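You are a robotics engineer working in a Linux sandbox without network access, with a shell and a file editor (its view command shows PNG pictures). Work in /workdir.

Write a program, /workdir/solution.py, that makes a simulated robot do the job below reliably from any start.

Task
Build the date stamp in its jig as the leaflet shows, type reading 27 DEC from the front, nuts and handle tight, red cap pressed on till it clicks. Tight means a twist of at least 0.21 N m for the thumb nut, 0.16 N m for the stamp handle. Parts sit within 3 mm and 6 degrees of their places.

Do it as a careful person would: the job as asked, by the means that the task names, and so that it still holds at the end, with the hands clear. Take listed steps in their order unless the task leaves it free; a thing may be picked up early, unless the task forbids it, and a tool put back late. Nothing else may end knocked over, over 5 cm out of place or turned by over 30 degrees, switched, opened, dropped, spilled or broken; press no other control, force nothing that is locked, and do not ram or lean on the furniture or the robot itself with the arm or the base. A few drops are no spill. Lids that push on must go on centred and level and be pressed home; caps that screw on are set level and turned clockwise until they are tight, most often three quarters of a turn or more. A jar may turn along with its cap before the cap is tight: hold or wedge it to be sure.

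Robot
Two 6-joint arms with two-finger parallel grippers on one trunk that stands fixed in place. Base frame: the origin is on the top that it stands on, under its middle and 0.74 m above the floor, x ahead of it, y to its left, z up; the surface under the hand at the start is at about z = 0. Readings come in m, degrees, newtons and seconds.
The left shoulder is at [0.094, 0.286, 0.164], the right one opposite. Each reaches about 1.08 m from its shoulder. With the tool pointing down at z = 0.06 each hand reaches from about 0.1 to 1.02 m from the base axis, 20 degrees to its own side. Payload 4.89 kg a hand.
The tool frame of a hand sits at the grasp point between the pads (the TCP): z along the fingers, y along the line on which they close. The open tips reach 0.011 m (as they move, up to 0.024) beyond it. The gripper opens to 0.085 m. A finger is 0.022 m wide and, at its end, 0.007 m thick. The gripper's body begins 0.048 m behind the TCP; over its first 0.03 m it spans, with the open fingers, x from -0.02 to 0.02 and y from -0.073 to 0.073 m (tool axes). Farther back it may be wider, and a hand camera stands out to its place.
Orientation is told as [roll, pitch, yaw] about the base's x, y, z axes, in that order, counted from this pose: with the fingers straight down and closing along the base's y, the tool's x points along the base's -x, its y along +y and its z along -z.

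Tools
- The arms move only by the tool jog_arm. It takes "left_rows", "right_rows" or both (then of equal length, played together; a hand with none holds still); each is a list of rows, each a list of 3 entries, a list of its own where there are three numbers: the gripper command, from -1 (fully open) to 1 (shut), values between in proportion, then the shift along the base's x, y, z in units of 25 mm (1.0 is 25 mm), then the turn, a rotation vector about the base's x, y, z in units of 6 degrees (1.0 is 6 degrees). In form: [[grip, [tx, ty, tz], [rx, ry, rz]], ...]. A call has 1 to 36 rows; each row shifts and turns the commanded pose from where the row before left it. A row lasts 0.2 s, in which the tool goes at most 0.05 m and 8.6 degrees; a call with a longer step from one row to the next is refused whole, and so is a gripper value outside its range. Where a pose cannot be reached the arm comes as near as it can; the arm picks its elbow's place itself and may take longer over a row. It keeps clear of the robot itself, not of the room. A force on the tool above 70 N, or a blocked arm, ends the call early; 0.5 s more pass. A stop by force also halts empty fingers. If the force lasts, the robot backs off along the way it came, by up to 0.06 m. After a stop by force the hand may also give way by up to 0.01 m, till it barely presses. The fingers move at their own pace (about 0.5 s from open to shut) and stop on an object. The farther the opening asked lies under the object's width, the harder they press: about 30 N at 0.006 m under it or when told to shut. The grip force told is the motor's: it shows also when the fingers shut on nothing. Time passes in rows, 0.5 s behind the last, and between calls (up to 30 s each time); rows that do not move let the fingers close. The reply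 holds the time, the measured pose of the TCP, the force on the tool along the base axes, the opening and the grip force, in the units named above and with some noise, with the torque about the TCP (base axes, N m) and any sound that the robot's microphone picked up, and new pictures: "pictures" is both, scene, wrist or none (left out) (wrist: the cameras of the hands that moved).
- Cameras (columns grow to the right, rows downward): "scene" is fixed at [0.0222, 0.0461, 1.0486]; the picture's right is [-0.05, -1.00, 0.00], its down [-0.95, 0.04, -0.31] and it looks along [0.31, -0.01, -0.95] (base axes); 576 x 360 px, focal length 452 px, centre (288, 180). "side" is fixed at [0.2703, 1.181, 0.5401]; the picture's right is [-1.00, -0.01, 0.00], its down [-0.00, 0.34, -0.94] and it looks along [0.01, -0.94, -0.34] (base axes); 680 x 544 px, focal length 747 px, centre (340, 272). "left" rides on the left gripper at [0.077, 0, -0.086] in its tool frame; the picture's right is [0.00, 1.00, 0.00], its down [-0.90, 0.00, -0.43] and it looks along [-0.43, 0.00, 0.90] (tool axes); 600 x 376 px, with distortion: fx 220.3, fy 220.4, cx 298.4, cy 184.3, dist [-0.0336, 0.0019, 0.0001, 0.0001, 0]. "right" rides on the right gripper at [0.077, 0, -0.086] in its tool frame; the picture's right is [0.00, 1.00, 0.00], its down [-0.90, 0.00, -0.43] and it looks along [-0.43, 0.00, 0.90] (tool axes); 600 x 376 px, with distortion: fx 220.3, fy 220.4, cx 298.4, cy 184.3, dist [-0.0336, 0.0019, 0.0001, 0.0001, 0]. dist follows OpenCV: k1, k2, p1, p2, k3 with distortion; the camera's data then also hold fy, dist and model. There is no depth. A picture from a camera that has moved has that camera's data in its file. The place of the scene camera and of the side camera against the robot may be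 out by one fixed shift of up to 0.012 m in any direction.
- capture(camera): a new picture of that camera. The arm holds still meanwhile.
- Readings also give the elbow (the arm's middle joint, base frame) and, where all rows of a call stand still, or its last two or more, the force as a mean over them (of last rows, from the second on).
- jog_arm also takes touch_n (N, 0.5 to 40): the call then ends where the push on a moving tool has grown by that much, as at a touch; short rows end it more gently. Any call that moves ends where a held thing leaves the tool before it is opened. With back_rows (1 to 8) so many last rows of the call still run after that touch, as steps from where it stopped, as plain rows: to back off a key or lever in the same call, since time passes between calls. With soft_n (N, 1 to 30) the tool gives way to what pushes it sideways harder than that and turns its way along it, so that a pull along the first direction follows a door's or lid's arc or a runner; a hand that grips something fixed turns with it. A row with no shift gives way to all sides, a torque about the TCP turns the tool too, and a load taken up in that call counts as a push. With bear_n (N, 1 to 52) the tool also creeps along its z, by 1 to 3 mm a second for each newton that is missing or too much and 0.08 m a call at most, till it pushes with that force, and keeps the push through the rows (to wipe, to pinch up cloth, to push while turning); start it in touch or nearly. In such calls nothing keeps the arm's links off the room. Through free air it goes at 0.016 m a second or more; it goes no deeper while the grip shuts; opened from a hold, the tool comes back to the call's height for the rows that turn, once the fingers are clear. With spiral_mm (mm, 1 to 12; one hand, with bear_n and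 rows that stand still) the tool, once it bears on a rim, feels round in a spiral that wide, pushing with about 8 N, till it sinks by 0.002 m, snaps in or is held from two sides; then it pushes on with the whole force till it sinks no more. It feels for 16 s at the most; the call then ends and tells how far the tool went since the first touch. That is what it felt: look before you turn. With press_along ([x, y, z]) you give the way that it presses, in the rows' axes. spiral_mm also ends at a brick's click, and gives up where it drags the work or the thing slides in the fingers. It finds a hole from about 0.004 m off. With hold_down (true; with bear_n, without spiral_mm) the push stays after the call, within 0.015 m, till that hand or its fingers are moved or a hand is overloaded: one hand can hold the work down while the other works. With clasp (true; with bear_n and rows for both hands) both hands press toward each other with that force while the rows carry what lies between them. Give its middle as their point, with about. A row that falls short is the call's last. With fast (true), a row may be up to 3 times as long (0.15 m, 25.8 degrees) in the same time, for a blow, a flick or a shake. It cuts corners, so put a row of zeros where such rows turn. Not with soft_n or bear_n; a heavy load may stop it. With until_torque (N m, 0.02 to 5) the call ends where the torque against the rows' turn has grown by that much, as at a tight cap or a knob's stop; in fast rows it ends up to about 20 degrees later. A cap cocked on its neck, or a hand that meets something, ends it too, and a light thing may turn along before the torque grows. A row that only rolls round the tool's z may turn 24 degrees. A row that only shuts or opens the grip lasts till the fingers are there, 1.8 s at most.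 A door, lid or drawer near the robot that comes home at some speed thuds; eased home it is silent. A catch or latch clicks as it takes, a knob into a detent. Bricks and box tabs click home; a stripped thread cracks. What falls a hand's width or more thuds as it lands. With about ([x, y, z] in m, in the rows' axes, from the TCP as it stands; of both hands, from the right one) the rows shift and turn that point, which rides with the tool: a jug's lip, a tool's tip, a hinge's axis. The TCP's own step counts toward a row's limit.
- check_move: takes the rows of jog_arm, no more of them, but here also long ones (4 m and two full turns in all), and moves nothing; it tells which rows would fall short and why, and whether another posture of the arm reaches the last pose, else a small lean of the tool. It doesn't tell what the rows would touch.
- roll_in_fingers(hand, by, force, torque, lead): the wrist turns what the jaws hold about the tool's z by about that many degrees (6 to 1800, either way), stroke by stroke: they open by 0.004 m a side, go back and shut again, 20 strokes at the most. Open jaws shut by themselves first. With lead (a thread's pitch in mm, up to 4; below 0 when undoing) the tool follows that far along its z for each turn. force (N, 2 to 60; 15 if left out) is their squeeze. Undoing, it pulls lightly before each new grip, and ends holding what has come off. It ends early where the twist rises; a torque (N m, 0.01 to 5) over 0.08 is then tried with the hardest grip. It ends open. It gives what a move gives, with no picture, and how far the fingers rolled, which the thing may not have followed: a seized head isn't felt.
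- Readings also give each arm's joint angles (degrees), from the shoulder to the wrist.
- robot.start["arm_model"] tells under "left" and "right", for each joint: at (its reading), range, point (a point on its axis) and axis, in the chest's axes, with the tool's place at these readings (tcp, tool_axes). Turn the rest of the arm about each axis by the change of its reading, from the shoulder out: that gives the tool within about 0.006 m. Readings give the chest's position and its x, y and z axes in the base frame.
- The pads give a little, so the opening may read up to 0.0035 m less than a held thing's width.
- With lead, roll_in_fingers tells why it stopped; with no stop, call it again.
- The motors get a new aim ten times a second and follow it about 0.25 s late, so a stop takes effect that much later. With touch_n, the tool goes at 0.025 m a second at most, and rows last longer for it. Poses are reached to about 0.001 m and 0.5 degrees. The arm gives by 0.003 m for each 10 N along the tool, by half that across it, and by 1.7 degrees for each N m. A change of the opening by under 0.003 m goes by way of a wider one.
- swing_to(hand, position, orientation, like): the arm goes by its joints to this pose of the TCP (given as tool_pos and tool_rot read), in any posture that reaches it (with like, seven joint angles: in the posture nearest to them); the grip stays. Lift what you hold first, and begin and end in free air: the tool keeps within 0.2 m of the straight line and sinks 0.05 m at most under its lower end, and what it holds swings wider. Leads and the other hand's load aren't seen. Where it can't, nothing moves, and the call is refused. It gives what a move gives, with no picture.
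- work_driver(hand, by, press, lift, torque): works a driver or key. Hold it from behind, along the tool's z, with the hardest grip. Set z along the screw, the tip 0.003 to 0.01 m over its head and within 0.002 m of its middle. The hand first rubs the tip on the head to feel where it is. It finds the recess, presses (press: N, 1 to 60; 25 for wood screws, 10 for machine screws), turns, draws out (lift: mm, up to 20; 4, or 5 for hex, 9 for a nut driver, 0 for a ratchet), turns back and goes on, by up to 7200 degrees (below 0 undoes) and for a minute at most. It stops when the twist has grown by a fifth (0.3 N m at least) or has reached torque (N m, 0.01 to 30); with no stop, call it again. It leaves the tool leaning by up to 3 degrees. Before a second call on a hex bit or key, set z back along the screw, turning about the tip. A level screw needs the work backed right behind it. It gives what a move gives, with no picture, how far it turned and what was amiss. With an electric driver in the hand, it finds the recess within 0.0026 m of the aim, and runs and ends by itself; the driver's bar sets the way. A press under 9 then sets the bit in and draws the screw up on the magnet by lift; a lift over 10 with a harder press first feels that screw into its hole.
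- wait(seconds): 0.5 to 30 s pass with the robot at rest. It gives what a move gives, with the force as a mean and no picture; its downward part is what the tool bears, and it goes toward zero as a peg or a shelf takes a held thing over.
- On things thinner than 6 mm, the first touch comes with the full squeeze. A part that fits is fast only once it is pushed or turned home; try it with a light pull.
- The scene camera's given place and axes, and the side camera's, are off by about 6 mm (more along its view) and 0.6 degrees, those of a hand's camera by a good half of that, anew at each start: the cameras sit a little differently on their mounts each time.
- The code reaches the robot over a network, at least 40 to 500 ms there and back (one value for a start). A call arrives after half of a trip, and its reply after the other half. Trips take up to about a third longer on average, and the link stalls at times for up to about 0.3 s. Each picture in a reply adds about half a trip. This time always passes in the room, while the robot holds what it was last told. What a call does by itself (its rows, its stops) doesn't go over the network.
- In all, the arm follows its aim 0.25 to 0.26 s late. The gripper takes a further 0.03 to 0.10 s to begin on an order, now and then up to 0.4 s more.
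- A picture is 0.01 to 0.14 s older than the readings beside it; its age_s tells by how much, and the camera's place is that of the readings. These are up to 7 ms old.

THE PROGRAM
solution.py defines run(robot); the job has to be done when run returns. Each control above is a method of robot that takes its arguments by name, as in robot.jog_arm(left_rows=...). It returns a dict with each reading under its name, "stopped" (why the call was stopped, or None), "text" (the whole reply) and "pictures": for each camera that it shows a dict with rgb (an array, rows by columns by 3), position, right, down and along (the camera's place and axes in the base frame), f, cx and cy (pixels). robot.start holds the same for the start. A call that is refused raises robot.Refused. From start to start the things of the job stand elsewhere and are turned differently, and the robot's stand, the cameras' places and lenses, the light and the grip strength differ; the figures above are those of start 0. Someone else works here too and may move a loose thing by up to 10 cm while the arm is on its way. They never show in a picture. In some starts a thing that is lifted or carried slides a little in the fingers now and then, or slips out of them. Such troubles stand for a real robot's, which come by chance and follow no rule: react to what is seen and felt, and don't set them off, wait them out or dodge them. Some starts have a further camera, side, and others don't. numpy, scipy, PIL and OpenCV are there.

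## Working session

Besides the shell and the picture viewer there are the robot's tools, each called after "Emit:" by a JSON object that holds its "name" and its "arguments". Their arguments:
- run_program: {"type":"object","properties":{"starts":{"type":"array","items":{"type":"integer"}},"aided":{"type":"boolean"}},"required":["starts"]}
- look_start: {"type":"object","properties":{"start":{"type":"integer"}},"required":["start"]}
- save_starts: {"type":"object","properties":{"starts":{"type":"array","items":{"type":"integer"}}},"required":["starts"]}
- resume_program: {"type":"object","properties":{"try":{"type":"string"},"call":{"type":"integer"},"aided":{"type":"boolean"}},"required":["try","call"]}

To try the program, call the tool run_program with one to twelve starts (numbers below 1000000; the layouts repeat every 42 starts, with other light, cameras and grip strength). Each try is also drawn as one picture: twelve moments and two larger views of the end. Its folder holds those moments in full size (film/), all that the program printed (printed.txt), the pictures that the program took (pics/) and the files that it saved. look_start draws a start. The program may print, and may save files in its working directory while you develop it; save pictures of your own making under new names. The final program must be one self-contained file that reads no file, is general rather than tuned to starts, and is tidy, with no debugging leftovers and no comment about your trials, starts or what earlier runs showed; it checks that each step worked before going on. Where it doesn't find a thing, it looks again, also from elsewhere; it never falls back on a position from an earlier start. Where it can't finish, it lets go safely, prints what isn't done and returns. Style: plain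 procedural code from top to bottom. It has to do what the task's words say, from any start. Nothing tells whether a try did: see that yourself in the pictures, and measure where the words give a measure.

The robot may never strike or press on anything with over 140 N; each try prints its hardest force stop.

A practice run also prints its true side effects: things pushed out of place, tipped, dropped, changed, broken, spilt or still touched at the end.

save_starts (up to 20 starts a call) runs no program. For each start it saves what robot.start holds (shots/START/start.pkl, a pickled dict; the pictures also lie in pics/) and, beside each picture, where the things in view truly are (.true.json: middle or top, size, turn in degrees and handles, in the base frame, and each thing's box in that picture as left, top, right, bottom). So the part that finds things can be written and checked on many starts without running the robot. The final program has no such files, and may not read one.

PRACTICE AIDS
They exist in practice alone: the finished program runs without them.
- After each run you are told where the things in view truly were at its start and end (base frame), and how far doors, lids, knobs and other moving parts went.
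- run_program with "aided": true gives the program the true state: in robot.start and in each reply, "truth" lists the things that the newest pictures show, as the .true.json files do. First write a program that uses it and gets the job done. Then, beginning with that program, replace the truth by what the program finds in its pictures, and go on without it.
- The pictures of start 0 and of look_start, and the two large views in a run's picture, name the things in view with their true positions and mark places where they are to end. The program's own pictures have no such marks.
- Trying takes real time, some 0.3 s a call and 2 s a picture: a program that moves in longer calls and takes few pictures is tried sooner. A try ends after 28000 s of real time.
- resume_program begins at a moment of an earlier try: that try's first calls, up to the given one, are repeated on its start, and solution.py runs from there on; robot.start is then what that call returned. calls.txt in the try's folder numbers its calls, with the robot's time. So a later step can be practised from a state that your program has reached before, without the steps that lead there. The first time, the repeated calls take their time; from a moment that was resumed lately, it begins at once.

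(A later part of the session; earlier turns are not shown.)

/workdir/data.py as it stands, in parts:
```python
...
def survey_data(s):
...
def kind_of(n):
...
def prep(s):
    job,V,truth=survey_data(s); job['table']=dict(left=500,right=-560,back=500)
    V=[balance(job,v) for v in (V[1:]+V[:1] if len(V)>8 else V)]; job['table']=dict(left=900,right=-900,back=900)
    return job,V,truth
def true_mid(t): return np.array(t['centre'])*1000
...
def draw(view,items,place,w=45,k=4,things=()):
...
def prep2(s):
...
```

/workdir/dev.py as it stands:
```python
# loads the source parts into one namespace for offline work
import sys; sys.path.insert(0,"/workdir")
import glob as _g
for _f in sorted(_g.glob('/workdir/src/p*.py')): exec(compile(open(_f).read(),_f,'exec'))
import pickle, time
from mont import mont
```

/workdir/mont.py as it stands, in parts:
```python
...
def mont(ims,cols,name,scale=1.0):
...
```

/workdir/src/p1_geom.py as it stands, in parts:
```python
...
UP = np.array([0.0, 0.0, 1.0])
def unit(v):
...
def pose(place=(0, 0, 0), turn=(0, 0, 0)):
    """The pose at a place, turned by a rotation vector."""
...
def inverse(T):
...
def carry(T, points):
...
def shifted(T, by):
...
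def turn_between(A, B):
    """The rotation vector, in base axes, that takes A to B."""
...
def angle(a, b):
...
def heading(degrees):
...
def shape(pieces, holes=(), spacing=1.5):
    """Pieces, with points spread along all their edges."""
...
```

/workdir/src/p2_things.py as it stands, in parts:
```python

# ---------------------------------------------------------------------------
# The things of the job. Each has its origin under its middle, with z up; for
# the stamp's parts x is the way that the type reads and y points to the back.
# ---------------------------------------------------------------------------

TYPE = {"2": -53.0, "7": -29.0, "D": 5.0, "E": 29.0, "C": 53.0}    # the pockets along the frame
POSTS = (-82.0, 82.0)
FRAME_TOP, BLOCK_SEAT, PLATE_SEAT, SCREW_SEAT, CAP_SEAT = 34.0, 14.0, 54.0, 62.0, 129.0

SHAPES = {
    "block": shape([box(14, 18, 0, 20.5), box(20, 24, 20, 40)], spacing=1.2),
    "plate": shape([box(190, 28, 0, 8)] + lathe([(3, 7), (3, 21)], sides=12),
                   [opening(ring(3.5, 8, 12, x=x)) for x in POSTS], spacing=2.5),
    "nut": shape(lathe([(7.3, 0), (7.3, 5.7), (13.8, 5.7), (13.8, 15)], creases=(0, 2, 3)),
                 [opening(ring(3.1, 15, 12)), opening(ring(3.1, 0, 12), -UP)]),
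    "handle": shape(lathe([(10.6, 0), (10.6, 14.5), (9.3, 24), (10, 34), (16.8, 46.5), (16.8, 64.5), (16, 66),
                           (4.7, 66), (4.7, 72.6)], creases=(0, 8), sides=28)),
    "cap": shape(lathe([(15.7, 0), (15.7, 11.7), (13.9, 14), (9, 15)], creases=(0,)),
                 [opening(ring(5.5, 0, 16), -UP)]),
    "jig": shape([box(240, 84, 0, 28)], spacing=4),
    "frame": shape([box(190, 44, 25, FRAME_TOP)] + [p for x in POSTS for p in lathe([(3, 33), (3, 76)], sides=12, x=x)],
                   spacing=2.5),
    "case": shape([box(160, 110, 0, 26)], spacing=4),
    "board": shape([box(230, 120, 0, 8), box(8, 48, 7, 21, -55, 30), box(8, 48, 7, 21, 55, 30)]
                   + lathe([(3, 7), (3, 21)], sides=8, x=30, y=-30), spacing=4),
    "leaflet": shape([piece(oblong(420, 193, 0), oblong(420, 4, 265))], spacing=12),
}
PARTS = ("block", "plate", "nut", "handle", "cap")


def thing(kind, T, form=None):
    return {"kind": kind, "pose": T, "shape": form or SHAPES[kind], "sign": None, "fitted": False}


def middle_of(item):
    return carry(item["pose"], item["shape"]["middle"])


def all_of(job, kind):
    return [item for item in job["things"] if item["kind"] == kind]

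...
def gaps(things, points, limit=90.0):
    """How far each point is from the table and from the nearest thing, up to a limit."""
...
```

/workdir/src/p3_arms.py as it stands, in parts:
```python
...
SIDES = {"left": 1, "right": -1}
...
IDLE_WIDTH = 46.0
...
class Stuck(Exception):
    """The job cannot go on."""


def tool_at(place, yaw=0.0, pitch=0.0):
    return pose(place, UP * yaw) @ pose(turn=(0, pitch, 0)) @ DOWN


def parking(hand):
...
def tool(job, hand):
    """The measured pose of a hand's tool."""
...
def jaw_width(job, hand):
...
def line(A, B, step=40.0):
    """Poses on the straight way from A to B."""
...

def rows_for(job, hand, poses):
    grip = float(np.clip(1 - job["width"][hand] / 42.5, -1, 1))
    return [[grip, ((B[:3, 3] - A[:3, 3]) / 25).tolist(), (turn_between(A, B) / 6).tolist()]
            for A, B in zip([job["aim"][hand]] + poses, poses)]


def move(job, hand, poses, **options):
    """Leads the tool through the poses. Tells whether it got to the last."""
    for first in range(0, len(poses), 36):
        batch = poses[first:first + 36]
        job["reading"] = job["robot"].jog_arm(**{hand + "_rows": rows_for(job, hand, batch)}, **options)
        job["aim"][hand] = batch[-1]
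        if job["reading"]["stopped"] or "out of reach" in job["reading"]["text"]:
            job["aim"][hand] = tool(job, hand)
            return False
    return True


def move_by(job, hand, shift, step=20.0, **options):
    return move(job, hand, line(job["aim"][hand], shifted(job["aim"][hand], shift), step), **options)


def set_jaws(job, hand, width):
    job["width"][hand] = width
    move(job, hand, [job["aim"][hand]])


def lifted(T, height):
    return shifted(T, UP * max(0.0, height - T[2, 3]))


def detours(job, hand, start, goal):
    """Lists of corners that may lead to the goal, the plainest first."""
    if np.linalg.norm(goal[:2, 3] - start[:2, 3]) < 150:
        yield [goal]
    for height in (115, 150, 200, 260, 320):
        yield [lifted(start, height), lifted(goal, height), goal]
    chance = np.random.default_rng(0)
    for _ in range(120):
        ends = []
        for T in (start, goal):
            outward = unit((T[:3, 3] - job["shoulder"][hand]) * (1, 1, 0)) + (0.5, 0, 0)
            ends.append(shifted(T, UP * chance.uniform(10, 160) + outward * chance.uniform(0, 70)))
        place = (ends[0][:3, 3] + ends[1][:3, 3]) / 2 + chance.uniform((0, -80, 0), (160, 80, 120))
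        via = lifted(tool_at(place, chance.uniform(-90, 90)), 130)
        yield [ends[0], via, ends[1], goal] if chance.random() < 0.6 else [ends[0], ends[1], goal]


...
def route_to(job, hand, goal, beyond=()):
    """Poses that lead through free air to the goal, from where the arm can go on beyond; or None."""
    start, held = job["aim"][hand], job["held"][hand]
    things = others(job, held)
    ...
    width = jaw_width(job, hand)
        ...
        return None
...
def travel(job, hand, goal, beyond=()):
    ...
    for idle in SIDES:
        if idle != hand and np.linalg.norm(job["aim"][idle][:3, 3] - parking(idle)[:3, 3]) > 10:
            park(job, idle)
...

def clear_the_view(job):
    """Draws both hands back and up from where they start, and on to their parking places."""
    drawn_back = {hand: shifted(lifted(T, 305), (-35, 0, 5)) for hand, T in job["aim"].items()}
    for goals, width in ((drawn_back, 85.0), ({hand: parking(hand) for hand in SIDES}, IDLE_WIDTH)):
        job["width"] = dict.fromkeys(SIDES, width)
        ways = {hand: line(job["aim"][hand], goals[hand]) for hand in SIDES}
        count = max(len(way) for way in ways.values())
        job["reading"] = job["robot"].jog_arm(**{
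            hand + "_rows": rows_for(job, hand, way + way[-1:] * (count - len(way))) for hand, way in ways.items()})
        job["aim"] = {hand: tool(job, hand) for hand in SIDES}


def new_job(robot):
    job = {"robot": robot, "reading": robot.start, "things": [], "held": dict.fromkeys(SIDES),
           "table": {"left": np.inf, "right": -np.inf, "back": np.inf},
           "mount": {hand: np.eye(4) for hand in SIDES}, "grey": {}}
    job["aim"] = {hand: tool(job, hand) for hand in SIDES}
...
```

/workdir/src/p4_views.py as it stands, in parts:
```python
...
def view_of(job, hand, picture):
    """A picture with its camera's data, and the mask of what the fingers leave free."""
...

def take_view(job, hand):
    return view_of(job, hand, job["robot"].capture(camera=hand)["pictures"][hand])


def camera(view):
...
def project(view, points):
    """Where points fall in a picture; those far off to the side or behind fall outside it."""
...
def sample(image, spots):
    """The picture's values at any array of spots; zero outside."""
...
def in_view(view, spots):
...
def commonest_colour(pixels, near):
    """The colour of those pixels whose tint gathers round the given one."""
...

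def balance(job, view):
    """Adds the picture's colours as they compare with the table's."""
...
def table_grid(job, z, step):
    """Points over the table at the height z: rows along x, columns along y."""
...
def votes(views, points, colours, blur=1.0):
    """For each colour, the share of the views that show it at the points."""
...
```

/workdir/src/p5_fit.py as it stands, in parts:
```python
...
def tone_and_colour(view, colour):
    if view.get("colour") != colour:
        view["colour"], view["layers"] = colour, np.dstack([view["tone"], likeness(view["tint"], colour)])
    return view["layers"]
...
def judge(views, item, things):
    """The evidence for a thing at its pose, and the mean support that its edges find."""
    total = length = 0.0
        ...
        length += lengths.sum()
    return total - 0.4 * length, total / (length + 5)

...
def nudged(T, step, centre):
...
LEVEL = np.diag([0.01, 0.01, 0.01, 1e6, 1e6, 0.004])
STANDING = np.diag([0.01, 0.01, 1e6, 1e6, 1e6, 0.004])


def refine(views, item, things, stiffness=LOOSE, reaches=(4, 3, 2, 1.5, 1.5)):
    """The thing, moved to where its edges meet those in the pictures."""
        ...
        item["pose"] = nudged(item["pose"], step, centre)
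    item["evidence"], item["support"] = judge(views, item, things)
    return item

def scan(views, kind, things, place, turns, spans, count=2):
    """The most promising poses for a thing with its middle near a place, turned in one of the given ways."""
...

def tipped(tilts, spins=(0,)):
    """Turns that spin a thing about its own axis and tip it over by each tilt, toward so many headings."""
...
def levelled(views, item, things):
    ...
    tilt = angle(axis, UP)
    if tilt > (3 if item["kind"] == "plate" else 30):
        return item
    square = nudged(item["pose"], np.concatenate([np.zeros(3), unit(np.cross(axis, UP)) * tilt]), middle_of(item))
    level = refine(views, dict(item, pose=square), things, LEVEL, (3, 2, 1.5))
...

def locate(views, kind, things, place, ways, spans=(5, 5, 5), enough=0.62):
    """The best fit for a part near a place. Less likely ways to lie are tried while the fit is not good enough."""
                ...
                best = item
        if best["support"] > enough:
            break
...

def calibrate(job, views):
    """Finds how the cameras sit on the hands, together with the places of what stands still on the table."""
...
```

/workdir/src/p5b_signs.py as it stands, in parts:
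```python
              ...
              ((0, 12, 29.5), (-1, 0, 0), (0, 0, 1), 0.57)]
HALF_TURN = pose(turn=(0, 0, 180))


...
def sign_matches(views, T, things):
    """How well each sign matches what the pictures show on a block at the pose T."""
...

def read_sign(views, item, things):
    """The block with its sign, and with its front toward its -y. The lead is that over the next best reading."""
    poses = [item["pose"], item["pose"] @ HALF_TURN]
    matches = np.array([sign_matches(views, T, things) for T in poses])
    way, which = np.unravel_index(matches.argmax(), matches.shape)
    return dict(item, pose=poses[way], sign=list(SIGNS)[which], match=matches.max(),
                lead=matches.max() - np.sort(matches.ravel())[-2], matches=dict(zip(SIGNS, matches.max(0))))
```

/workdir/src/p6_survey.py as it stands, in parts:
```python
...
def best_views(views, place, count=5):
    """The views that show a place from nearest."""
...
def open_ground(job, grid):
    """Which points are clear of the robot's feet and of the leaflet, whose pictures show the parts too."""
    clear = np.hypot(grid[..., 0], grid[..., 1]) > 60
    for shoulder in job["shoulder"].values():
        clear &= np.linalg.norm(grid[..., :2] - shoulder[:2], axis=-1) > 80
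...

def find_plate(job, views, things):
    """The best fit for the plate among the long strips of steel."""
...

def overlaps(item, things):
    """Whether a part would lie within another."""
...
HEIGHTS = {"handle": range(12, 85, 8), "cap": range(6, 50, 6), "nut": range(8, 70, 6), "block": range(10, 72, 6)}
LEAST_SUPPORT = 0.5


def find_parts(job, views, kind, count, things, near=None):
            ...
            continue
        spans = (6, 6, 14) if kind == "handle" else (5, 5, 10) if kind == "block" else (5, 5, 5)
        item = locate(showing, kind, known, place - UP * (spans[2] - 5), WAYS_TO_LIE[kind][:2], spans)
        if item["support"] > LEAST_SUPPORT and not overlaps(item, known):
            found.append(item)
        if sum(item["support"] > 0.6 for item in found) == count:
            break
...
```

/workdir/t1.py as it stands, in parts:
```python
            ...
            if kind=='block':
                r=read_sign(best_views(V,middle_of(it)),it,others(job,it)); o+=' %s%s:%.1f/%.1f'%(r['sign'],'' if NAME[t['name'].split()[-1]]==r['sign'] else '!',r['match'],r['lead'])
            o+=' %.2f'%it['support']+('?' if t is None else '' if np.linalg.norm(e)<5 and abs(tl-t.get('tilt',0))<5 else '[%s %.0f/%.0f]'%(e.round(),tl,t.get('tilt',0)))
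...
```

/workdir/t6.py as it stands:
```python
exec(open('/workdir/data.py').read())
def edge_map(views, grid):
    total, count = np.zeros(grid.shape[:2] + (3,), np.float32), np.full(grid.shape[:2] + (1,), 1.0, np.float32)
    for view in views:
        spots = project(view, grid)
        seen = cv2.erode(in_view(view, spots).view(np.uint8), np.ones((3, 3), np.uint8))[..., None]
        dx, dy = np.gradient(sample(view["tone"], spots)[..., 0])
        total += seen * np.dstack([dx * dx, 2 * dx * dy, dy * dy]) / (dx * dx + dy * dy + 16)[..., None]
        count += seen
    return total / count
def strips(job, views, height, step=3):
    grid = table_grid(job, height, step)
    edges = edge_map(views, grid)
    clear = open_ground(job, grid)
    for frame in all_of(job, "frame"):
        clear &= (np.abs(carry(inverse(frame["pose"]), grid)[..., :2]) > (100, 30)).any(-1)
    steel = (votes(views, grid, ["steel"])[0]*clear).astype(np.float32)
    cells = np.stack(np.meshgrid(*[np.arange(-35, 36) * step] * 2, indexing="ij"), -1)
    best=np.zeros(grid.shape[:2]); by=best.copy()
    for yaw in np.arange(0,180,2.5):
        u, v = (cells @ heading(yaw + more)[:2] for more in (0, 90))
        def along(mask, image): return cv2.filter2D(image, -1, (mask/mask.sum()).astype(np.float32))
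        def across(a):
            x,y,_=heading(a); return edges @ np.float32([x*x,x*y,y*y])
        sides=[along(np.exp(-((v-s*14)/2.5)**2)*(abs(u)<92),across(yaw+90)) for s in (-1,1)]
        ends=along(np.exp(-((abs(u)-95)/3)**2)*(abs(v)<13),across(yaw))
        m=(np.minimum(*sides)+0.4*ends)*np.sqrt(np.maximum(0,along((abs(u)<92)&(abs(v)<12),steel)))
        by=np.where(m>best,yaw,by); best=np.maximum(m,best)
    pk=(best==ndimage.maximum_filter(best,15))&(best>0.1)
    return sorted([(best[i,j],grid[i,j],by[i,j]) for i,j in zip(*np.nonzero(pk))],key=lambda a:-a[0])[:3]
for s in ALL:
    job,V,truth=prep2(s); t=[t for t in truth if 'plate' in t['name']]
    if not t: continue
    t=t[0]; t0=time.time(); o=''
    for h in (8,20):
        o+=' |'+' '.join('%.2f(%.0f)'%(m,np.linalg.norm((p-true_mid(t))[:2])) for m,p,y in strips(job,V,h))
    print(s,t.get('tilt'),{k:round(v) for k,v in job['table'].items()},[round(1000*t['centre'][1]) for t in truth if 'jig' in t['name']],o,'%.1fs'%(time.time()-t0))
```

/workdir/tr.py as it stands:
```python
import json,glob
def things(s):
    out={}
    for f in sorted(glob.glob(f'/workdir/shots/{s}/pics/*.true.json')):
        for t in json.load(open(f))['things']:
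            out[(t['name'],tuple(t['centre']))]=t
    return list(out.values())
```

```bash
cd /workdir; cp -r src src_old; cd src; mv p1_geom.py p10_geom.py; mv p2_things.py p20_things.py; mv p3_arms.py p30_arms.py; mv p4_views.py p40_views.py; mv p5_fit.py p50_fit.py; mv p5b_signs.py p55_signs.py; mv p6_survey.py p60_find.py
python3 - <<'EOF'
import re
def sub(f,a,b,n=1):
    s=open(f).read(); assert s.count(a)>=1,(f,a); open(f,'w').write(s.replace(a,b) if n==0 else s.replace(a,b,n))
f='p30_arms.py'
sub(f,'''    """The job cannot go on."""
''','''    """The job cannot go on."""


class Lost(Exception):
    """A part is not where it was, or has left the fingers."""
''')
s=open(f).read()
a=s.index('def rows_for'); b=s.index('def lifted')
s=s[:a]+'''def rows_for(job, hand, poses):
    grip = float(np.clip(1 - job["width"][hand] / 42.5, -1, 1))
    return [[grip, ((B[:3, 3] - A[:3, 3]) / 25).tolist(), (turn_between(A, B) / 6).tolist()]
            for A, B in zip([tool(job, hand)] + poses, poses)]


def follow_load(job, hand):
    """Keeps track of what a hand holds."""
    item = job["held"][hand]
    if item is not None:
        item["pose"] = tool(job, hand) @ item["in_hand"]
        if jaw_width(job, hand) < item["width"] - 6:
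            job["held"][hand] = None
            raise Lost(item, f"the {item['kind']} slipped out of the fingers")


def move(job, hand, poses, **options):
    """Leads the tool through the poses. Tells whether it got to the last."""
    rows = rows_for(job, hand, poses)
    for first in range(0, len(rows), 36):
        job["reading"] = job["robot"].jog_arm(**{hand + "_rows": rows[first:first + 36]}, **options)
        follow_load(job, hand)
        if job["reading"]["stopped"] or "out of reach" in job["reading"]["text"]:
            return False
    return True


def move_to(job, hand, goal, step=20.0, **options):
    return move(job, hand, line(tool(job, hand), goal, step), **options)


def move_by(job, hand, shift, step=20.0, **options):
    return move_to(job, hand, shifted(tool(job, hand), shift), step, **options)


def set_jaws(job, hand, width):
    job["width"][hand] = width
    move(job, hand, [tool(job, hand)])


def backed(T, by):
    """The tool drawn back along its fingers."""
    return T @ pose((0, 0, -by))


def settle(job, hand, goal, within):
    """Comes at the goal from behind, again and again, till the tool lands on it."""
    for _ in range(7):
        here = tool(job, hand)
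        miss = carry(inverse(goal), here[:3, 3])
        if np.hypot(*miss[:2]) < within and abs(miss[2]) < 2 and np.linalg.norm(turn_between(here, goal)) < within + 0.2:
            return
        move(job, hand, line(here, backed(goal, 6)) + [backed(goal, 3), goal])


'''+s[b:]
s=s.replace('start, held = job["aim"][hand], job["held"][hand]','start, held = tool(job, hand), job["held"][hand]')
s=s.replace('np.linalg.norm(job["aim"][idle][:3, 3] - parking(idle)[:3, 3]) > 10','np.linalg.norm(tool(job, idle)[:3, 3] - parking(idle)[:3, 3]) > 15')
a=s.index('def clear_the_view'); b=s.index('def new_job')
s=s[:a]+'''def clear_the_view(job):
    """Draws both hands back and up from where they start, and on to their parking places."""
    drawn_back = {hand: shifted(lifted(tool(job, hand), 305), (-35, 0, 5)) for hand in SIDES}
    for goals, width in ((drawn_back, 85.0), ({hand: parking(hand) for hand in SIDES}, IDLE_WIDTH)):
        job["width"] = dict.fromkeys(SIDES, width)
        ways = {hand: line(tool(job, hand), goals[hand]) for hand in SIDES}
        count = max(len(way) for way in ways.values())
        job["reading"] = job["robot"].jog_arm(**{
            hand + "_rows": rows_for(job, hand, way + way[-1:] * (count - len(way))) for hand, way in ways.items()})


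'''+s[b:]
s=s.replace('''    job["aim"] = {hand: tool(job, hand) for hand in SIDES}
''','')
s=s.replace('''"mount": {hand: np.eye(4) for hand in SIDES}, "grey": {}}''','''"mount": {hand: np.eye(4) for hand in SIDES}, "grey": {}, "barred": [], "chance": np.random.default_rng(0)}''')
s=s.replace('''    chance = np.random.default_rng(0)
    for _ in range(120):''','''    chance = job["chance"]
    for _ in range(120):''')
open(f,'w').write(s)
assert 'aim' not in s

f='p40_views.py'
s=open(f).read()
a=s.index('def balance'); b=s.index('    view["tint"]')
s=s[:a]+'''def table_pixels(view):
    """What a view shows of the table right in front of the robot."""
    ground = np.stack(np.meshgrid(np.arange(100, 450, 10), np.arange(-480, 481, 10), [0]), -1).reshape(-1, 3)
    spots = project(view, ground)
    return sample(cv2.GaussianBlur(view["rgb"].astype(np.float32), (0, 0), 1), spots[in_view(view, spots)])


def find_grey(job, views):
    """The table's colour as each camera shows it."""
    for hand in SIDES:
        pixels = np.vstack([table_pixels(view) for view in views if view["hand"] == hand])
        job["grey"][hand] = commonest_colour(pixels, np.median(pixels, 0))


def balance(job, view):
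    """Adds the picture's colours as they compare with the table's."""
    soft = cv2.GaussianBlur(view["rgb"].astype(np.float32), (0, 0), 0.7)
    grey = commonest_colour(table_pixels(view), job["grey"][view["hand"]])
'''+s[b:]
s=s.replace('''def take_view(job, hand):
    return view_of(job, hand, job["robot"].capture(camera=hand)["pictures"][hand])
''','''def take_view(job, hand):
    view = view_of(job, hand, job["robot"].capture(camera=hand)["pictures"][hand])
    return balance(job, view) if job["grey"] else view
''')
open(f,'w').write(s)

f='p50_fit.py'
sub(f,'''    if tilt > (3 if item["kind"] == "plate" else 30):
        return item
''','''    if tilt > {"plate": 3, "nut": 30, "handle": 30}.get(item["kind"], 60):
        return item
''')
sub(f,'''def locate(views, kind, things, place, ways, spans=(5, 5, 5), enough=0.62):''','''GOOD_SUPPORT = {"block": 0.62, "plate": 0.6, "nut": 0.62, "handle": 0.54, "cap": 0.62}


def locate(views, kind, things, place, ways, spans=(5, 5, 5)):''')
sub(f,'''best["support"] > enough''','''best["support"] > GOOD_SUPPORT[kind]''')

f='p60_find.py'
s=open(f).read()
a=s.index('def find_plate'); b=s.index('def overlaps')
s=s[:a]+'''def edge_map(views, grid):
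    """The edges that the views agree on at the points of a grid, as the squares of their slopes along x and y."""
    total, count = np.zeros(grid.shape, np.float32), np.ones(grid.shape[:2] + (1,), np.float32)
    for view in views:
        spots = project(view, grid)
        seen = cv2.erode(in_view(view, spots).view(np.uint8), np.ones((3, 3), np.uint8))[..., None]
        dx, dy = np.gradient(sample(view["tone"], spots)[..., 0])
        total += seen * np.dstack([dx * dx, 2 * dx * dy, dy * dy]) / (dx * dx + dy * dy + 16)[..., None]
        count += seen
    return total / count


def best_strip(job, views, height):
    """The place and yaw of the clearest strip of steel, of the plate's size, at a height."""
    grid = table_grid(job, height, 3)
    edges, steel = edge_map(views, grid), votes(views, grid, ["steel"])[0].astype(np.float32) * open_ground(job, grid)
    for frame in all_of(job, "frame") if height < FRAME_TOP + 5 else ():
        steel *= (np.abs(carry(inverse(frame["pose"]), grid)[..., :2]) > (100, 30)).any(-1)
    cells = np.stack(np.meshgrid(*[np.arange(-105, 106, 3)] * 2, indexing="ij"), -1)
    best = (-np.inf, None, None)
    for yaw in np.arange(0, 180, 2.5):
        x, y, _ = heading(yaw)
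        u, v = cells @ (x, y), cells @ (-y, x)
        lengthwise, crosswise = edges @ np.float32([y * y, -x * y, x * x]), edges @ np.float32([x * x, x * y, y * y])
        one_side, other_side, ends, inside = (cv2.filter2D(image, -1, np.float32(mask / mask.sum())) for image, mask in (
            (lengthwise, np.exp(-((v - 14) / 2.5) ** 2) * (abs(u) < 92)),
            (lengthwise, np.exp(-((v + 14) / 2.5) ** 2) * (abs(u) < 92)),
            (crosswise, np.exp(-((abs(u) - 95) / 3) ** 2) * (abs(v) < 13)), (steel, (abs(u) < 92) & (abs(v) < 12))))
        match = (np.minimum(one_side, other_side) + 0.4 * ends) * np.sqrt(np.maximum(inside, 0))
        if match.max() > best[0]:
            best = (match.max(), grid[np.unravel_index(match.argmax(), match.shape)].astype(float), yaw)
    return best[1:]


def plate_turns(yaw):
    return [pose(turn=UP * (yaw + more)) @ pose(turn=(0, pitch, 0)) for more in (-2, 0, 2) for pitch in range(-20, 21, 4)]


def find_plate(job, views, things):
    """The best fit for the plate, at whatever height it lies."""
    fits = []
    for height in (8, 18, 30, 44, 62):
        place, yaw = best_strip(job, views, height)
        fits.append(locate(best_views(views, place, 6) or views, "plate", things, place + 2.5 * UP, [plate_turns(yaw)], (5, 5, 7)))
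        if fits[-1]["support"] > GOOD_SUPPORT["plate"]:
            break
    return max(fits, key=lambda item: item["evidence"])


'''+s[b:]
s=s.replace('''    """Which points are clear of the robot's feet and of the leaflet, whose pictures show the parts too."""
    clear = np.hypot(grid[..., 0], grid[..., 1]) > 60
''','''    """Which points are clear of the wall, the robot's feet and the leaflet, whose pictures show the parts too."""
    clear = (np.hypot(grid[..., 0], grid[..., 1]) > 60) & (grid[..., 1] > job["table"]["right"] + 12)
''')
s=s.replace('item["support"] > 0.6 for item','item["support"] > GOOD_SUPPORT[kind] for item')
open(f,'w').write(s)
EOF
cd ..; python3 - <<'EOF'
s=open('data.py').read()
s=s.replace('''job,V,truth=survey_data(s); job['table']=dict(left=500,right=-560,back=500)
    V=[balance(job,v) for v in (V[1:]+V[:1] if len(V)>8 else V)]; job['table']=dict(left=900,right=-900,back=900)''','''job,V,truth=survey_data(s); find_grey(job,V); V=[balance(job,v) for v in V]''')
open('data.py','w').write(s)
EOF
rm v/prep*.pkl; time python3 t1.py
```

```text
0 ['j', 'b', 'c', 'l', 'f', 's'] handle(1/1 13.5s) 0.54 cap(1/1 0.4s) 0.91 nut(2/2 0.7s) 0.80 0.74 plate(1/1 1.9s) 0.73 block(8/8 5.4s) 5:0.9/0.1 0.81 1:0.9/0.1 0.78 N:0.9/0.0 0.78 C:0.9/0.2 0.77 D:0.9/0.2 0.77 E:0.9/0.2 0.76 7:0.8/0.1 0.67 2:0.9/0.1 0.65
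2 ['j', 'b', 'c', 'l', 'f', 's'] handle(1/1 0.6s) 0.58 cap(1/1 0.4s) 0.83 nut(2/2 0.7s) 0.79 0.74 plate(1/1 1.8s) 0.77 block(8/8 4.9s) 5:0.9/0.1 0.83 N:0.9/0.0 0.77 2:0.9/0.1 0.71 E:0.9/0.3 0.71 1:0.9/0.1 0.70 C:0.9/0.2 0.69 7:0.9/0.1 0.67 D:0.4/0.1 0.64[[ 2. -2. 20.] 0/0]
5 ['j', 'b', 'c', 'l', 'f', 's'] handle(1/1 0.7s) 0.58 cap(1/1 0.4s) 0.86[[ 0. -2.  3.] 33/0] nut(2/2 0.7s) 0.83 0.80 plate(1/1 1.9s) 0.72 block(8/8 5.1s) 5:0.9/0.1 0.85 N:0.9/0.0 0.82 D:0.9/0.2 0.79 E:0.9/0.3 0.79 1:0.9/0.1 0.74 C:0.9/0.2 0.74 7:0.9/0.1 0.72 2:0.8/0.1 0.68
28 ['j', 'b', 'c', 'l', 'f', 's'] handle(1/1 0.6s) 0.56 cap(1/1 0.4s) 0.77 nut(2/2 0.6s) 0.75 0.72 plate(1/1 1.6s) 0.78 block(8/8 6.1s) 5:0.9/0.1 0.80 D:0.9/0.2 0.76 N:0.9/0.0 0.75 7:0.9/0.1 0.69 E:0.8/0.2 0.68 1:0.9/0.1 0.67 2:0.9/0.1 0.65 C:0.9/0.2 0.65
32 ['j', 'b', 'c', 'l', 'f', 's'] handle(1/1 0.6s) 0.57 cap(1/1 0.4s) 0.92 nut(2/2 0.7s) 0.82 0.79 plate(1/1 1.9s) 0.78 block(8/8 5.7s) E:0.9/0.3 0.84 1:0.9/0.1 0.83 5:0.9/0.1 0.82 N:0.8/0.0 0.80 C:0.9/0.2 0.79 D:0.7/0.1 0.74[[ 5. -7. -1.] 14/0] 2:0.9/0.1 0.69 7:0.9/0.2 0.67
33 ['j', 'b', 'c', 'l', 'f', 's'] handle(1/1 0.7s) 0.60 cap(1/1 0.4s) 0.90 nut(2/2 0.7s) 0.79 0.78 plate(1/1 2.0s) 0.75 block(8/8 6.6s) 1:0.9/0.1 0.82 5:0.9/0.1 0.80 E:0.9/0.3 0.79 C:0.9/0.1 0.79 D:0.9/0.2 0.77 N:0.8/0.0 0.75[[ 3. -4. -0.] 11/0] 7:0.9/0.2 0.74 2:0.9/0.1 0.61
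37 ['j', 'b', 'c', 'l', 'f', 's'] handle(1/1 0.6s) 0.59 cap(1/1 0.4s) 0.80 nut(2/2 0.7s) 0.80 0.77 plate(1/1 2.2s) 0.63 block(8/8 6.1s) N:0.9/0.0 0.78 5:0.9/0.1 0.78 D:0.9/0.2 0.77 2:0.9/0.1 0.70 1:0.9/0.1 0.69 E:0.8/0.2 0.69 C:0.9/0.2 0.66 7:0.8/0.1 0.60
8 ['j', 'b', 'c', 'l', 'f', 's'] handle(1/1 0.6s) 0.64 cap(1/1 0.4s) 0.84 nut(2/2 0.6s) 0.80 0.79 plate(1/1 2.3s) 0.84 block(8/8 3.5s) 1:0.9/0.1 0.79 E:0.9/0.3 0.77 N:0.9/0.0 0.76 5:0.8/0.1 0.75 2:0.9/0.1 0.70 D:0.5/0.0 0.69[[  5.  -4. -14.] 0/0] 7:0.4/0.0 0.69 C:0.7/0.1 0.69[[ 2. -7. -2.] 19/0]
27 ['j', 'b', 'c', 'l', 'f', 's'] handle(1/1 0.5s) 0.56 cap(1/1 0.3s) 0.81 nut(2/2 0.5s) 0.77 0.73 plate(1/1 1.7s) 0.67 block(8/8 2.7s) 5:0.9/0.1 0.78 E:0.9/0.3 0.76 1!:0.9/0.1 0.73[[-14.  37.   0.] 0/0] 2:0.9/0.1 0.71 2!:0.6/0.0 0.69[[ 2. -3.  2.] 14/0] C:0.9/0.2 0.67 7:0.8/0.1 0.66 D:0.5/0.1 0.64[[-1.  4. 11.] 0/0]
29 ['j', 'b', 'c', 'l', 'f', 's'] handle(1/1 0.5s) 0.58 cap(1/1 0.3s) 0.83 nut(2/2 0.6s) 0.81 0.76 plate(1/1 1.8s) 0.81 block(8/8 3.5s) E:0.9/0.3 0.77 1:0.9/0.1 0.76 5:0.9/0.1 0.74 D:0.9/0.1 0.73 C:0.9/0.2 0.73 N:0.9/0.0 0.71 2:0.9/0.1 0.69 7:0.8/0.1 0.61
34 ['j', 'b', 'c', 'l', 'f', 's'] handle(1/1 0.5s) 0.55 cap(1/1 0.3s) 0.76 nut(2/2 0.5s) 0.78 0.77 plate(1/1 1.7s) 0.69 block(8/8 4.1s) N:0.9/0.0 0.79 1!:0.9/0.1 0.78[[-4. 37.  0.] 0/0] 5:0.9/0.1 0.77 E:0.9/0.2 0.76 D:0.9/0.2 0.76 C:0.9/0.2 0.74 7:0.9/0.1 0.66 2:0.8/0.1 0.62
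35 ['j', 'b', 'c', 'l', 'f', 's'] handle(1/1 0.5s) 0.61 cap(1/1 0.3s) 0.86[[-0. -1. -1.] 25/19] nut(2/2 0.6s) 0.78 0.74 plate(1/1 9.5s) 0.60 block(8/8 4.5s) E:0.9/0.3 0.77 5:0.9/0.1 0.73 C:0.9/0.2 0.73[[-1. -4. -1.] 10/0] 7:0.9/0.1 0.70 D:0.8/0.2 0.69[[ 1. -4. -1.] 11/0] E!:0.4/0.0 0.67 1!:0.4/0.1 0.65[[-1. 32.  7.] 13/0] E!:0.3/0.0 0.63[[ -1. -10.  10.] 90/0]
38 ['j', 'b', 'c', 'l', 'f', 's'] handle(1/1 0.4s) 0.59 cap(1/1 0.3s) 0.70 nut(2/2 0.5s) 0.76 0.76 plate(1/1 1.8s) 0.76 block(8/8 4.9s) 5:0.9/0.1 0.75 N:0.9/0.0 0.74 2:0.7/0.0 0.71 D:0.9/0.2 0.71 7:0.8/0.1 0.68 E:0.8/0.2 0.67 C:0.8/0.2 0.64 1:0.0/0.0 0.58[[-4. -8. 12.] 90/0]
real	2m46.764s
user	2m57.993s
sys	0m1.244s
```

```bash
cd /workdir/src; python3 - <<'EOF'
def sub(f,a,b):
    s=open(f).read(); assert s.count(a)==1,(f,a,s.count(a)); open(f,'w').write(s.replace(a,b))
f='p50_fit.py'
s=open(f).read()
a=s.index('def tipped'); b=s.index('def calibrate')
s=s[:a]+s[b:]
s=s.replace('''    """The evidence for a thing at its pose, and the mean support that its edges find."""''','''    """The evidence for a thing at its pose, the mean support that its edges find, and their length."""''')
s=s.replace('return total - 0.4 * length, total / (length + 5)','return {"evidence": total - 0.4 * length, "support": total / (length + 5), "length": length}')
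s=s.replace('''    item["evidence"], item["support"] = judge(views, item, things)
    return item''','''    return dict(item, **judge(views, item, things))''')
s=s.replace('''STANDING = np.diag([0.01, 0.01, 1e6, 1e6, 1e6, 0.004])
''','''STANDING = np.diag([0.01, 0.01, 1e6, 1e6, 1e6, 0.004])
FIRM = np.diag([8.0, 8.0, 1e6, 1e6, 1e6, 8.0])
''')
open(f,'w').write(s)

f='p55_signs.py'
s=open(f).read()
s=s.replace('HALF_TURN = pose(turn=(0, 0, 180))\n','')
s=s[:s.index('def read_sign')]+'''def read_sign(views, item, things):
    """The block with its sign, and with its front toward its -y. A clear sign adds to the evidence for it."""
    poses = [item["pose"] @ pose(turn=UP * spin) for spin in (0, 90, 180, 270)]
    matches = np.array([sign_matches(views, T, things) for T in poses])
    way, which = np.unravel_index(matches.argmax(), matches.shape)
    item = dict(item, pose=poses[way])
    if way % 2:
        item = refine(views, item, things, LEVEL, (3, 2, 1.5))
    best, second = np.sort(matches.ravel())[:-3:-1]
    bonus = 0.3 * (best - 0.8)
    return dict(item, sign=list(SIGNS)[which], match=best, lead=best - second, matches=dict(zip(SIGNS, matches.max(0))),
                support=item["support"] + bonus, evidence=item["evidence"] + bonus * item["length"])
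'''
open(f,'w').write(s)

open('p57_lie.py','w').write('''

# ---------------------------------------------------------------------------
# How a part lies.
# ---------------------------------------------------------------------------

def tipped(tilts, spins=(0,)):
    """Turns that spin a thing about its own axis and tip it over by each tilt, toward so many headings."""
    return [pose(turn=UP * yaw) @ pose(turn=(tilt, 0, 0)) @ pose(turn=UP * spin)
            for tilt, count in tilts for yaw in np.arange(count) * 360 / count for spin in spins]


# The ways in which each part may lie, the likelier ones first.
WAYS_TO_LIE = {
    "block": [tipped([(0, 1)], range(0, 180, 12)),
              tipped([(90, 24)], (0, 90)) + tipped([(180, 1)], range(0, 180, 15)),
              tipped([(25, 6), (50, 10), (70, 12), (115, 12), (150, 6)], (0, 45, 90, 135))],
    "nut": [tipped([(0, 1), (20, 6), (48, 10), (180, 1)]), tipped([(70, 12), (92, 12), (125, 10), (160, 6)])],
    "cap": [tipped([(0, 1), (22, 6), (50, 10), (180, 1)]), tipped([(90, 16), (130, 10), (158, 6)])],
    "handle": [tipped([(0, 1), (12, 8)]), tipped([(30, 12), (55, 20), (82, 30), (98, 30), (125, 20), (180, 1)])],
}
GOOD_SUPPORT = {"block": 0.62, "plate": 0.6, "nut": 0.62, "handle": 0.54, "cap": 0.62}
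LEAST_SUPPORT = 0.48


def above_flat_ground(item, things):
    """How high a part is over its ground; None where the ground is uneven and might prop it up."""
    corners = carry(item["pose"], item["shape"]["corners"])
    rim = corners + 2 * unit((corners - middle_of(item)) * (1, 1, 0))
    rim[:, 2] = corners[:, 2].min() + 6
    heights = gaps(things, rim) - 6
    return heights.mean() if np.ptp(heights) < 1.5 and abs(heights.mean()) < 4.5 else None


def aligned(T, axis, onto, centre):
    """The pose, turned about a centre by the least that brings an axis onto another."""
    return nudged(T, np.concatenate([np.zeros(3), unit(np.cross(axis, onto)) * angle(axis, onto)]), centre)


def levelled(views, item, things):
    """The part set square to the table, if it must be so or if the pictures allow it as well as its tilt."""
    axes = item["pose"][:3, :3].T if item["kind"] == "block" else item["pose"][:3, 2:3].T
    axis = max(np.vstack([axes, -axes]), key=lambda a: a[2])
    if angle(axis, UP) > {"plate": 3, "nut": 30, "handle": 30}.get(item["kind"], 60):
        return item
    level = refine(views, dict(item, pose=aligned(item["pose"], axis, UP, middle_of(item))), things, LEVEL, (4, 3, 2, 1.5))
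    height = above_flat_ground(level, things)
    if height is not None:
        return refine(views, dict(level, pose=shifted(level["pose"], -height * UP)), things, STANDING, (2, 1.5))
    return level if level["evidence"] > 0.9 * item["evidence"] else item


def fitted(views, guess, things):
    """The part as the pictures show it, starting from a guess."""
    item = levelled(views, refine(views, guess, things), things)
    return read_sign(views, item, things) if item["kind"] == "block" else item


def locate(views, kind, things, places, ways, spans):
    """The best fit for a part near some places. Less likely ones are tried while the fit is not good enough."""
    fits = []
    for turns in ways:
        for place in places:
            fits += [fitted(views, guess, things) for guess in scan(views, kind, things, place, turns, spans)]
            best = max(fits, key=lambda item: item["evidence"])
            if best["support"] > GOOD_SUPPORT[kind]:
                return best
            if best["support"] < LEAST_SUPPORT - 0.05:
                break
    return best
''')
f='p60_find.py'
s=open(f).read()
s=s.replace('''"plate", things, place + 2.5 * UP, [plate_turns(yaw)], (5, 5, 7)))''','''"plate", things, [place + 2.5 * UP],
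                           [plate_turns(yaw)], (5, 5, 7)))''')
s=s.replace('LEAST_SUPPORT = 0.5\n','')
s=s.replace('''        spans = (6, 6, 14) if kind == "handle" else (5, 5, 10) if kind == "block" else (5, 5, 5)
        item = locate(showing, kind, known, place - UP * (spans[2] - 5), WAYS_TO_LIE[kind][:2], spans)
''','''        spans = (6, 6, 14) if kind == "handle" else (5, 5, 10) if kind == "block" else (5, 5, 5)
        ray = unit(sum(unit(camera(view)[:3, 3] - place) for view in showing))
        places = [place - UP * (spans[2] - 5) + ray * rise * spans[2] for rise in (0, -1.6, 1.6)]
        item = locate(showing, kind, known, places, WAYS_TO_LIE[kind][:2 if near is None else 3], spans)
''')
open(f,'w').write(s)
EOF
cd ..; sed -i "s/r=read_sign(best_views(V,middle_of(it)),it,others(job,it));/r=it;/" t1.py; time python3 t1.py 0 2 5 32 33 8 27 35 38
```

```text
0 ['j', 'b', 'c', 'l', 'f', 's'] handle(1/1 19.3s) 0.54 cap(1/1 0.5s) 0.73[[ 1. -1. -1.] 180/0] nut(2/2 0.8s) 0.67[[ 0. -1.  8.] 180/0] 0.65[[ 1. -3. -1.] 163/53] plate(1/1 1.9s) 0.73 block(8/8 9.6s) 5:0.9/0.1 0.84 1:0.9/0.1 0.81 C:0.9/0.2 0.80 N:0.9/0.0 0.80 D:0.9/0.2 0.80 E:0.9/0.2 0.78 2:0.9/0.1 0.68 7:0.8/0.1 0.68
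2 ['j', 'b', 'c', 'l', 'f', 's'] handle(1/1 0.7s) 0.58 cap(1/1 0.5s) 0.69[[ 1.  0. -1.] 180/0] nut(2/2 0.8s) 0.69[[-1. -1.  7.] 180/0] 0.64[[-0. -1.  7.] 180/0] plate(1/1 1.9s) 0.77 block(8/8 9.1s) 5:0.9/0.1 0.86 D:0.9/0.2 0.82 N:0.9/0.0 0.79 2:0.9/0.1 0.73 E:0.9/0.3 0.73 1:0.9/0.1 0.72 C:0.9/0.2 0.71 7:0.9/0.1 0.69
5 ['j', 'b', 'c', 'l', 'f', 's'] handle(1/1 0.7s) 0.58 cap(1/1 0.5s) 0.69[[ 1. -1. -4.] 180/0] nut(2/2 0.8s) 0.71[[ 1. -0.  6.] 180/0] 0.66[[1. 0. 6.] 180/0] plate(1/1 1.9s) 0.72 block(8/8 9.0s) 5:0.9/0.1 0.89 N:0.9/0.0 0.85 D:0.9/0.2 0.83 E:0.9/0.3 0.82 1:0.9/0.1 0.78 C:0.9/0.2 0.77 7:0.9/0.1 0.73 2:0.8/0.1 0.69
32 ['j', 'b', 'c', 'l', 'f', 's'] handle(1/1 0.7s) 0.57 cap(1/1 0.5s) 0.72[[ 1. -1. -1.] 180/0] nut(2/2 0.8s) 0.66[[ 2. -3. 10.] 180/0] 0.66[[ 2. -2.  7.] 180/0] plate(1/1 2.0s) 0.78 block(8/8 11.9s) E:0.9/0.3 0.87 1:0.9/0.1 0.87 5:0.9/0.1 0.85 C:0.9/0.2 0.83 N:0.8/0.0 0.81 D:0.9/0.2 0.78 2:0.9/0.1 0.72 7:0.9/0.2 0.70
33 ['j', 'b', 'c', 'l', 'f', 's'] handle(1/1 0.7s) 0.60 cap(1/1 0.5s) 0.74[[ 2.  1. -1.] 180/0] nut(2/2 0.8s) 0.79 0.65[[0. 0. 6.] 180/0] plate(1/1 2.2s) 0.75 block(8/8 9.8s) 1:0.9/0.1 0.86 5:0.9/0.1 0.83 E:0.9/0.3 0.82 C:0.9/0.1 0.82 D:0.9/0.2 0.81 N:0.9/0.0 0.78 7:0.9/0.2 0.78 2:0.9/0.1 0.63
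8 ['j', 'b', 'c', 'l', 'f', 's'] handle(1/1 0.6s) 0.65 cap(1/1 0.4s) 0.71[[ 1. -1. -1.] 180/0] nut(2/2 0.7s) 0.67[[ 1. -1.  5.] 180/0] 0.66[[ 2. -0.  6.] 180/0] plate(1/1 2.3s) 0.84 block(8/8 10.1s) 1:0.9/0.1 0.82 E:0.9/0.3 0.80 N:0.9/0.0 0.78 5:0.8/0.1 0.76 2:0.9/0.1 0.73 C:0.7/0.1 0.66[[ 2. -7. -2.] 19/0] D:0.7/0.0 0.61[[  4. -11.   9.] 90/0] 7:0.4/0.0 0.57
27 ['j', 'b', 'c', 'l', 'f', 's'] handle(1/1 0.5s) 0.56 cap(1/1 0.3s) 0.65[[ 1.  4. -1.] 180/0] nut(2/2 0.6s) 0.77 0.64[[-1. -1. -7.] 180/51] plate(1/1 1.8s) 0.67 block(8/8 5.3s) 5:0.9/0.1 0.81 N:0.9/0.0 0.80 E:0.9/0.3 0.79 D:0.9/0.2 0.78 1!:0.9/0.1 0.75[[-14.  37.   0.] 0/0] 2:0.9/0.1 0.74 C:0.9/0.2 0.69 7:0.8/0.1 0.66
35 ['j', 'b', 'c', 'l', 'f', 's'] handle(1/1 0.6s) 0.61 cap(1/1 0.4s) 0.86[[-0. -1. -1.] 25/19] nut(2/2 0.7s) 0.78 0.73 plate(1/1 9.8s) 0.60 block(8/8 10.8s) E:0.9/0.3 0.80 1!:0.9/0.1 0.79[[-1. 38.  0.] 0/0] C:0.9/0.1 0.77 5:0.9/0.1 0.76 7:0.9/0.1 0.73 D:0.9/0.2 0.71 N:0.8/0.0 0.68 E!:0.4/0.0 0.54
38 ['j', 'b', 'c', 'l', 'f', 's'] handle(1/1 0.4s) 0.59 cap(1/1 1.1s) 0.58[[ 1.  3. -0.] 180/0] nut(2/2 0.5s) 0.67[[-0.  2.  5.] 180/0] 0.66[[-0.  2.  5.] 180/0] plate(1/1 1.8s) 0.76 block(7/8 7.3s) 5:0.9/0.1 0.78 N:0.9/0.0 0.76 D:0.9/0.2 0.74 7:0.8/0.1 0.69 E:0.8/0.2 0.68 2:0.7/0.0 0.68 C:0.8/0.2 0.65
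real	2m25.624s
user	2m27.368s
sys	0m0.560s
```

```bash
cd /workdir; cat > t6.py <<'EOF'
exec(open('/workdir/data.py').read())
ims=[]
for s in [2,32,0]:
    job,V,truth=prep2(s)
    for kind in ('nut','cap','handle'):
        t=[t for t in truth if kind_of(t['name'])==kind and (kind!='handle' or 'cap' not in t['name'])][0]; p=true_mid(t); W=best_views(V,p)
        o=''
        for k,turns in enumerate((tipped([(0,1)]),tipped([(180,1)]),tipped([(22,6)]),tipped([(48,10)]))):
            g=scan(W,kind,job['things'],p,turns,(5,5,5),1)[0]; it=fitted(W,g,job['things']); j=judge(W,g,job['things'])
            o+=' | scan %.0f fit e%.0f s%.2f L%.0f t%.0f'%(j['evidence'],it['evidence'],it['support'],it['length'],angle(it['pose'][:3,2],UP))
            if k==0: ims+=[draw(v,[it],p,30,5) for v in W[:2]]
        print(s,kind,o)
mont(ims,6,'a.png')
EOF
python3 t6.py
```

```text
2 nut  | scan 83 fit e86 s0.79 L208 t0 | scan 101 fit e102 s0.69 L337 t180 | scan 81 fit e86 s0.79 L208 t0 | scan 74 fit e86 s0.79 L209 t0
2 cap  | scan 55 fit e58 s0.83 L125 t0 | scan 66 fit e67 s0.69 L218 t180 | scan 51 fit e58 s0.83 L125 t0 | scan 53 fit e57 s0.83 L123 t0
2 handle  | scan 89 fit e90 s0.58 L476 t0 | scan 30 fit e15 s0.43 L399 t180 | scan 37 fit e90 s0.58 L477 t0 | scan 14 fit e42 s0.48 L489 t34
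32 nut  | scan 85 fit e86 s0.82 L194 t0 | scan 91 fit e91 s0.67 L329 t180 | scan 87 fit e86 s0.82 L194 t0 | scan 85 fit e86 s0.82 L194 t0
32 cap  | scan 57 fit e61 s0.92 L109 t0 | scan 71 fit e75 s0.72 L222 t180 | scan 62 fit e61 s0.92 L109 t0 | scan 65 fit e61 s0.92 L110 t0
32 handle  | scan 60 fit e74 s0.57 L411 t0 | scan 16 fit e14 s0.44 L349 t180 | scan 42 fit e43 s0.50 L414 t22 | scan 1 fit e13 s0.42 L470 t49
0 nut  | scan 58 fit e58 s0.68 L191 t0 | scan 83 fit e85 s0.65 L330 t168 | scan 66 fit e58 s0.68 L192 t0 | scan 76 fit e81 s0.74 L227 t55
0 cap  | scan 58 fit e59 s0.90 L109 t0 | scan 74 fit e75 s0.73 L219 t180 | scan 64 fit e59 s0.91 L107 t0 | scan 67 fit e59 s0.90 L109 t0
0 handle  | scan 47 fit e57 s0.54 L404 t0 | scan 6 fit e10 s0.42 L338 t173 | scan 35 fit e58 s0.54 L403 t0 | scan -8 fit e2 s0.40 L473 t51
```

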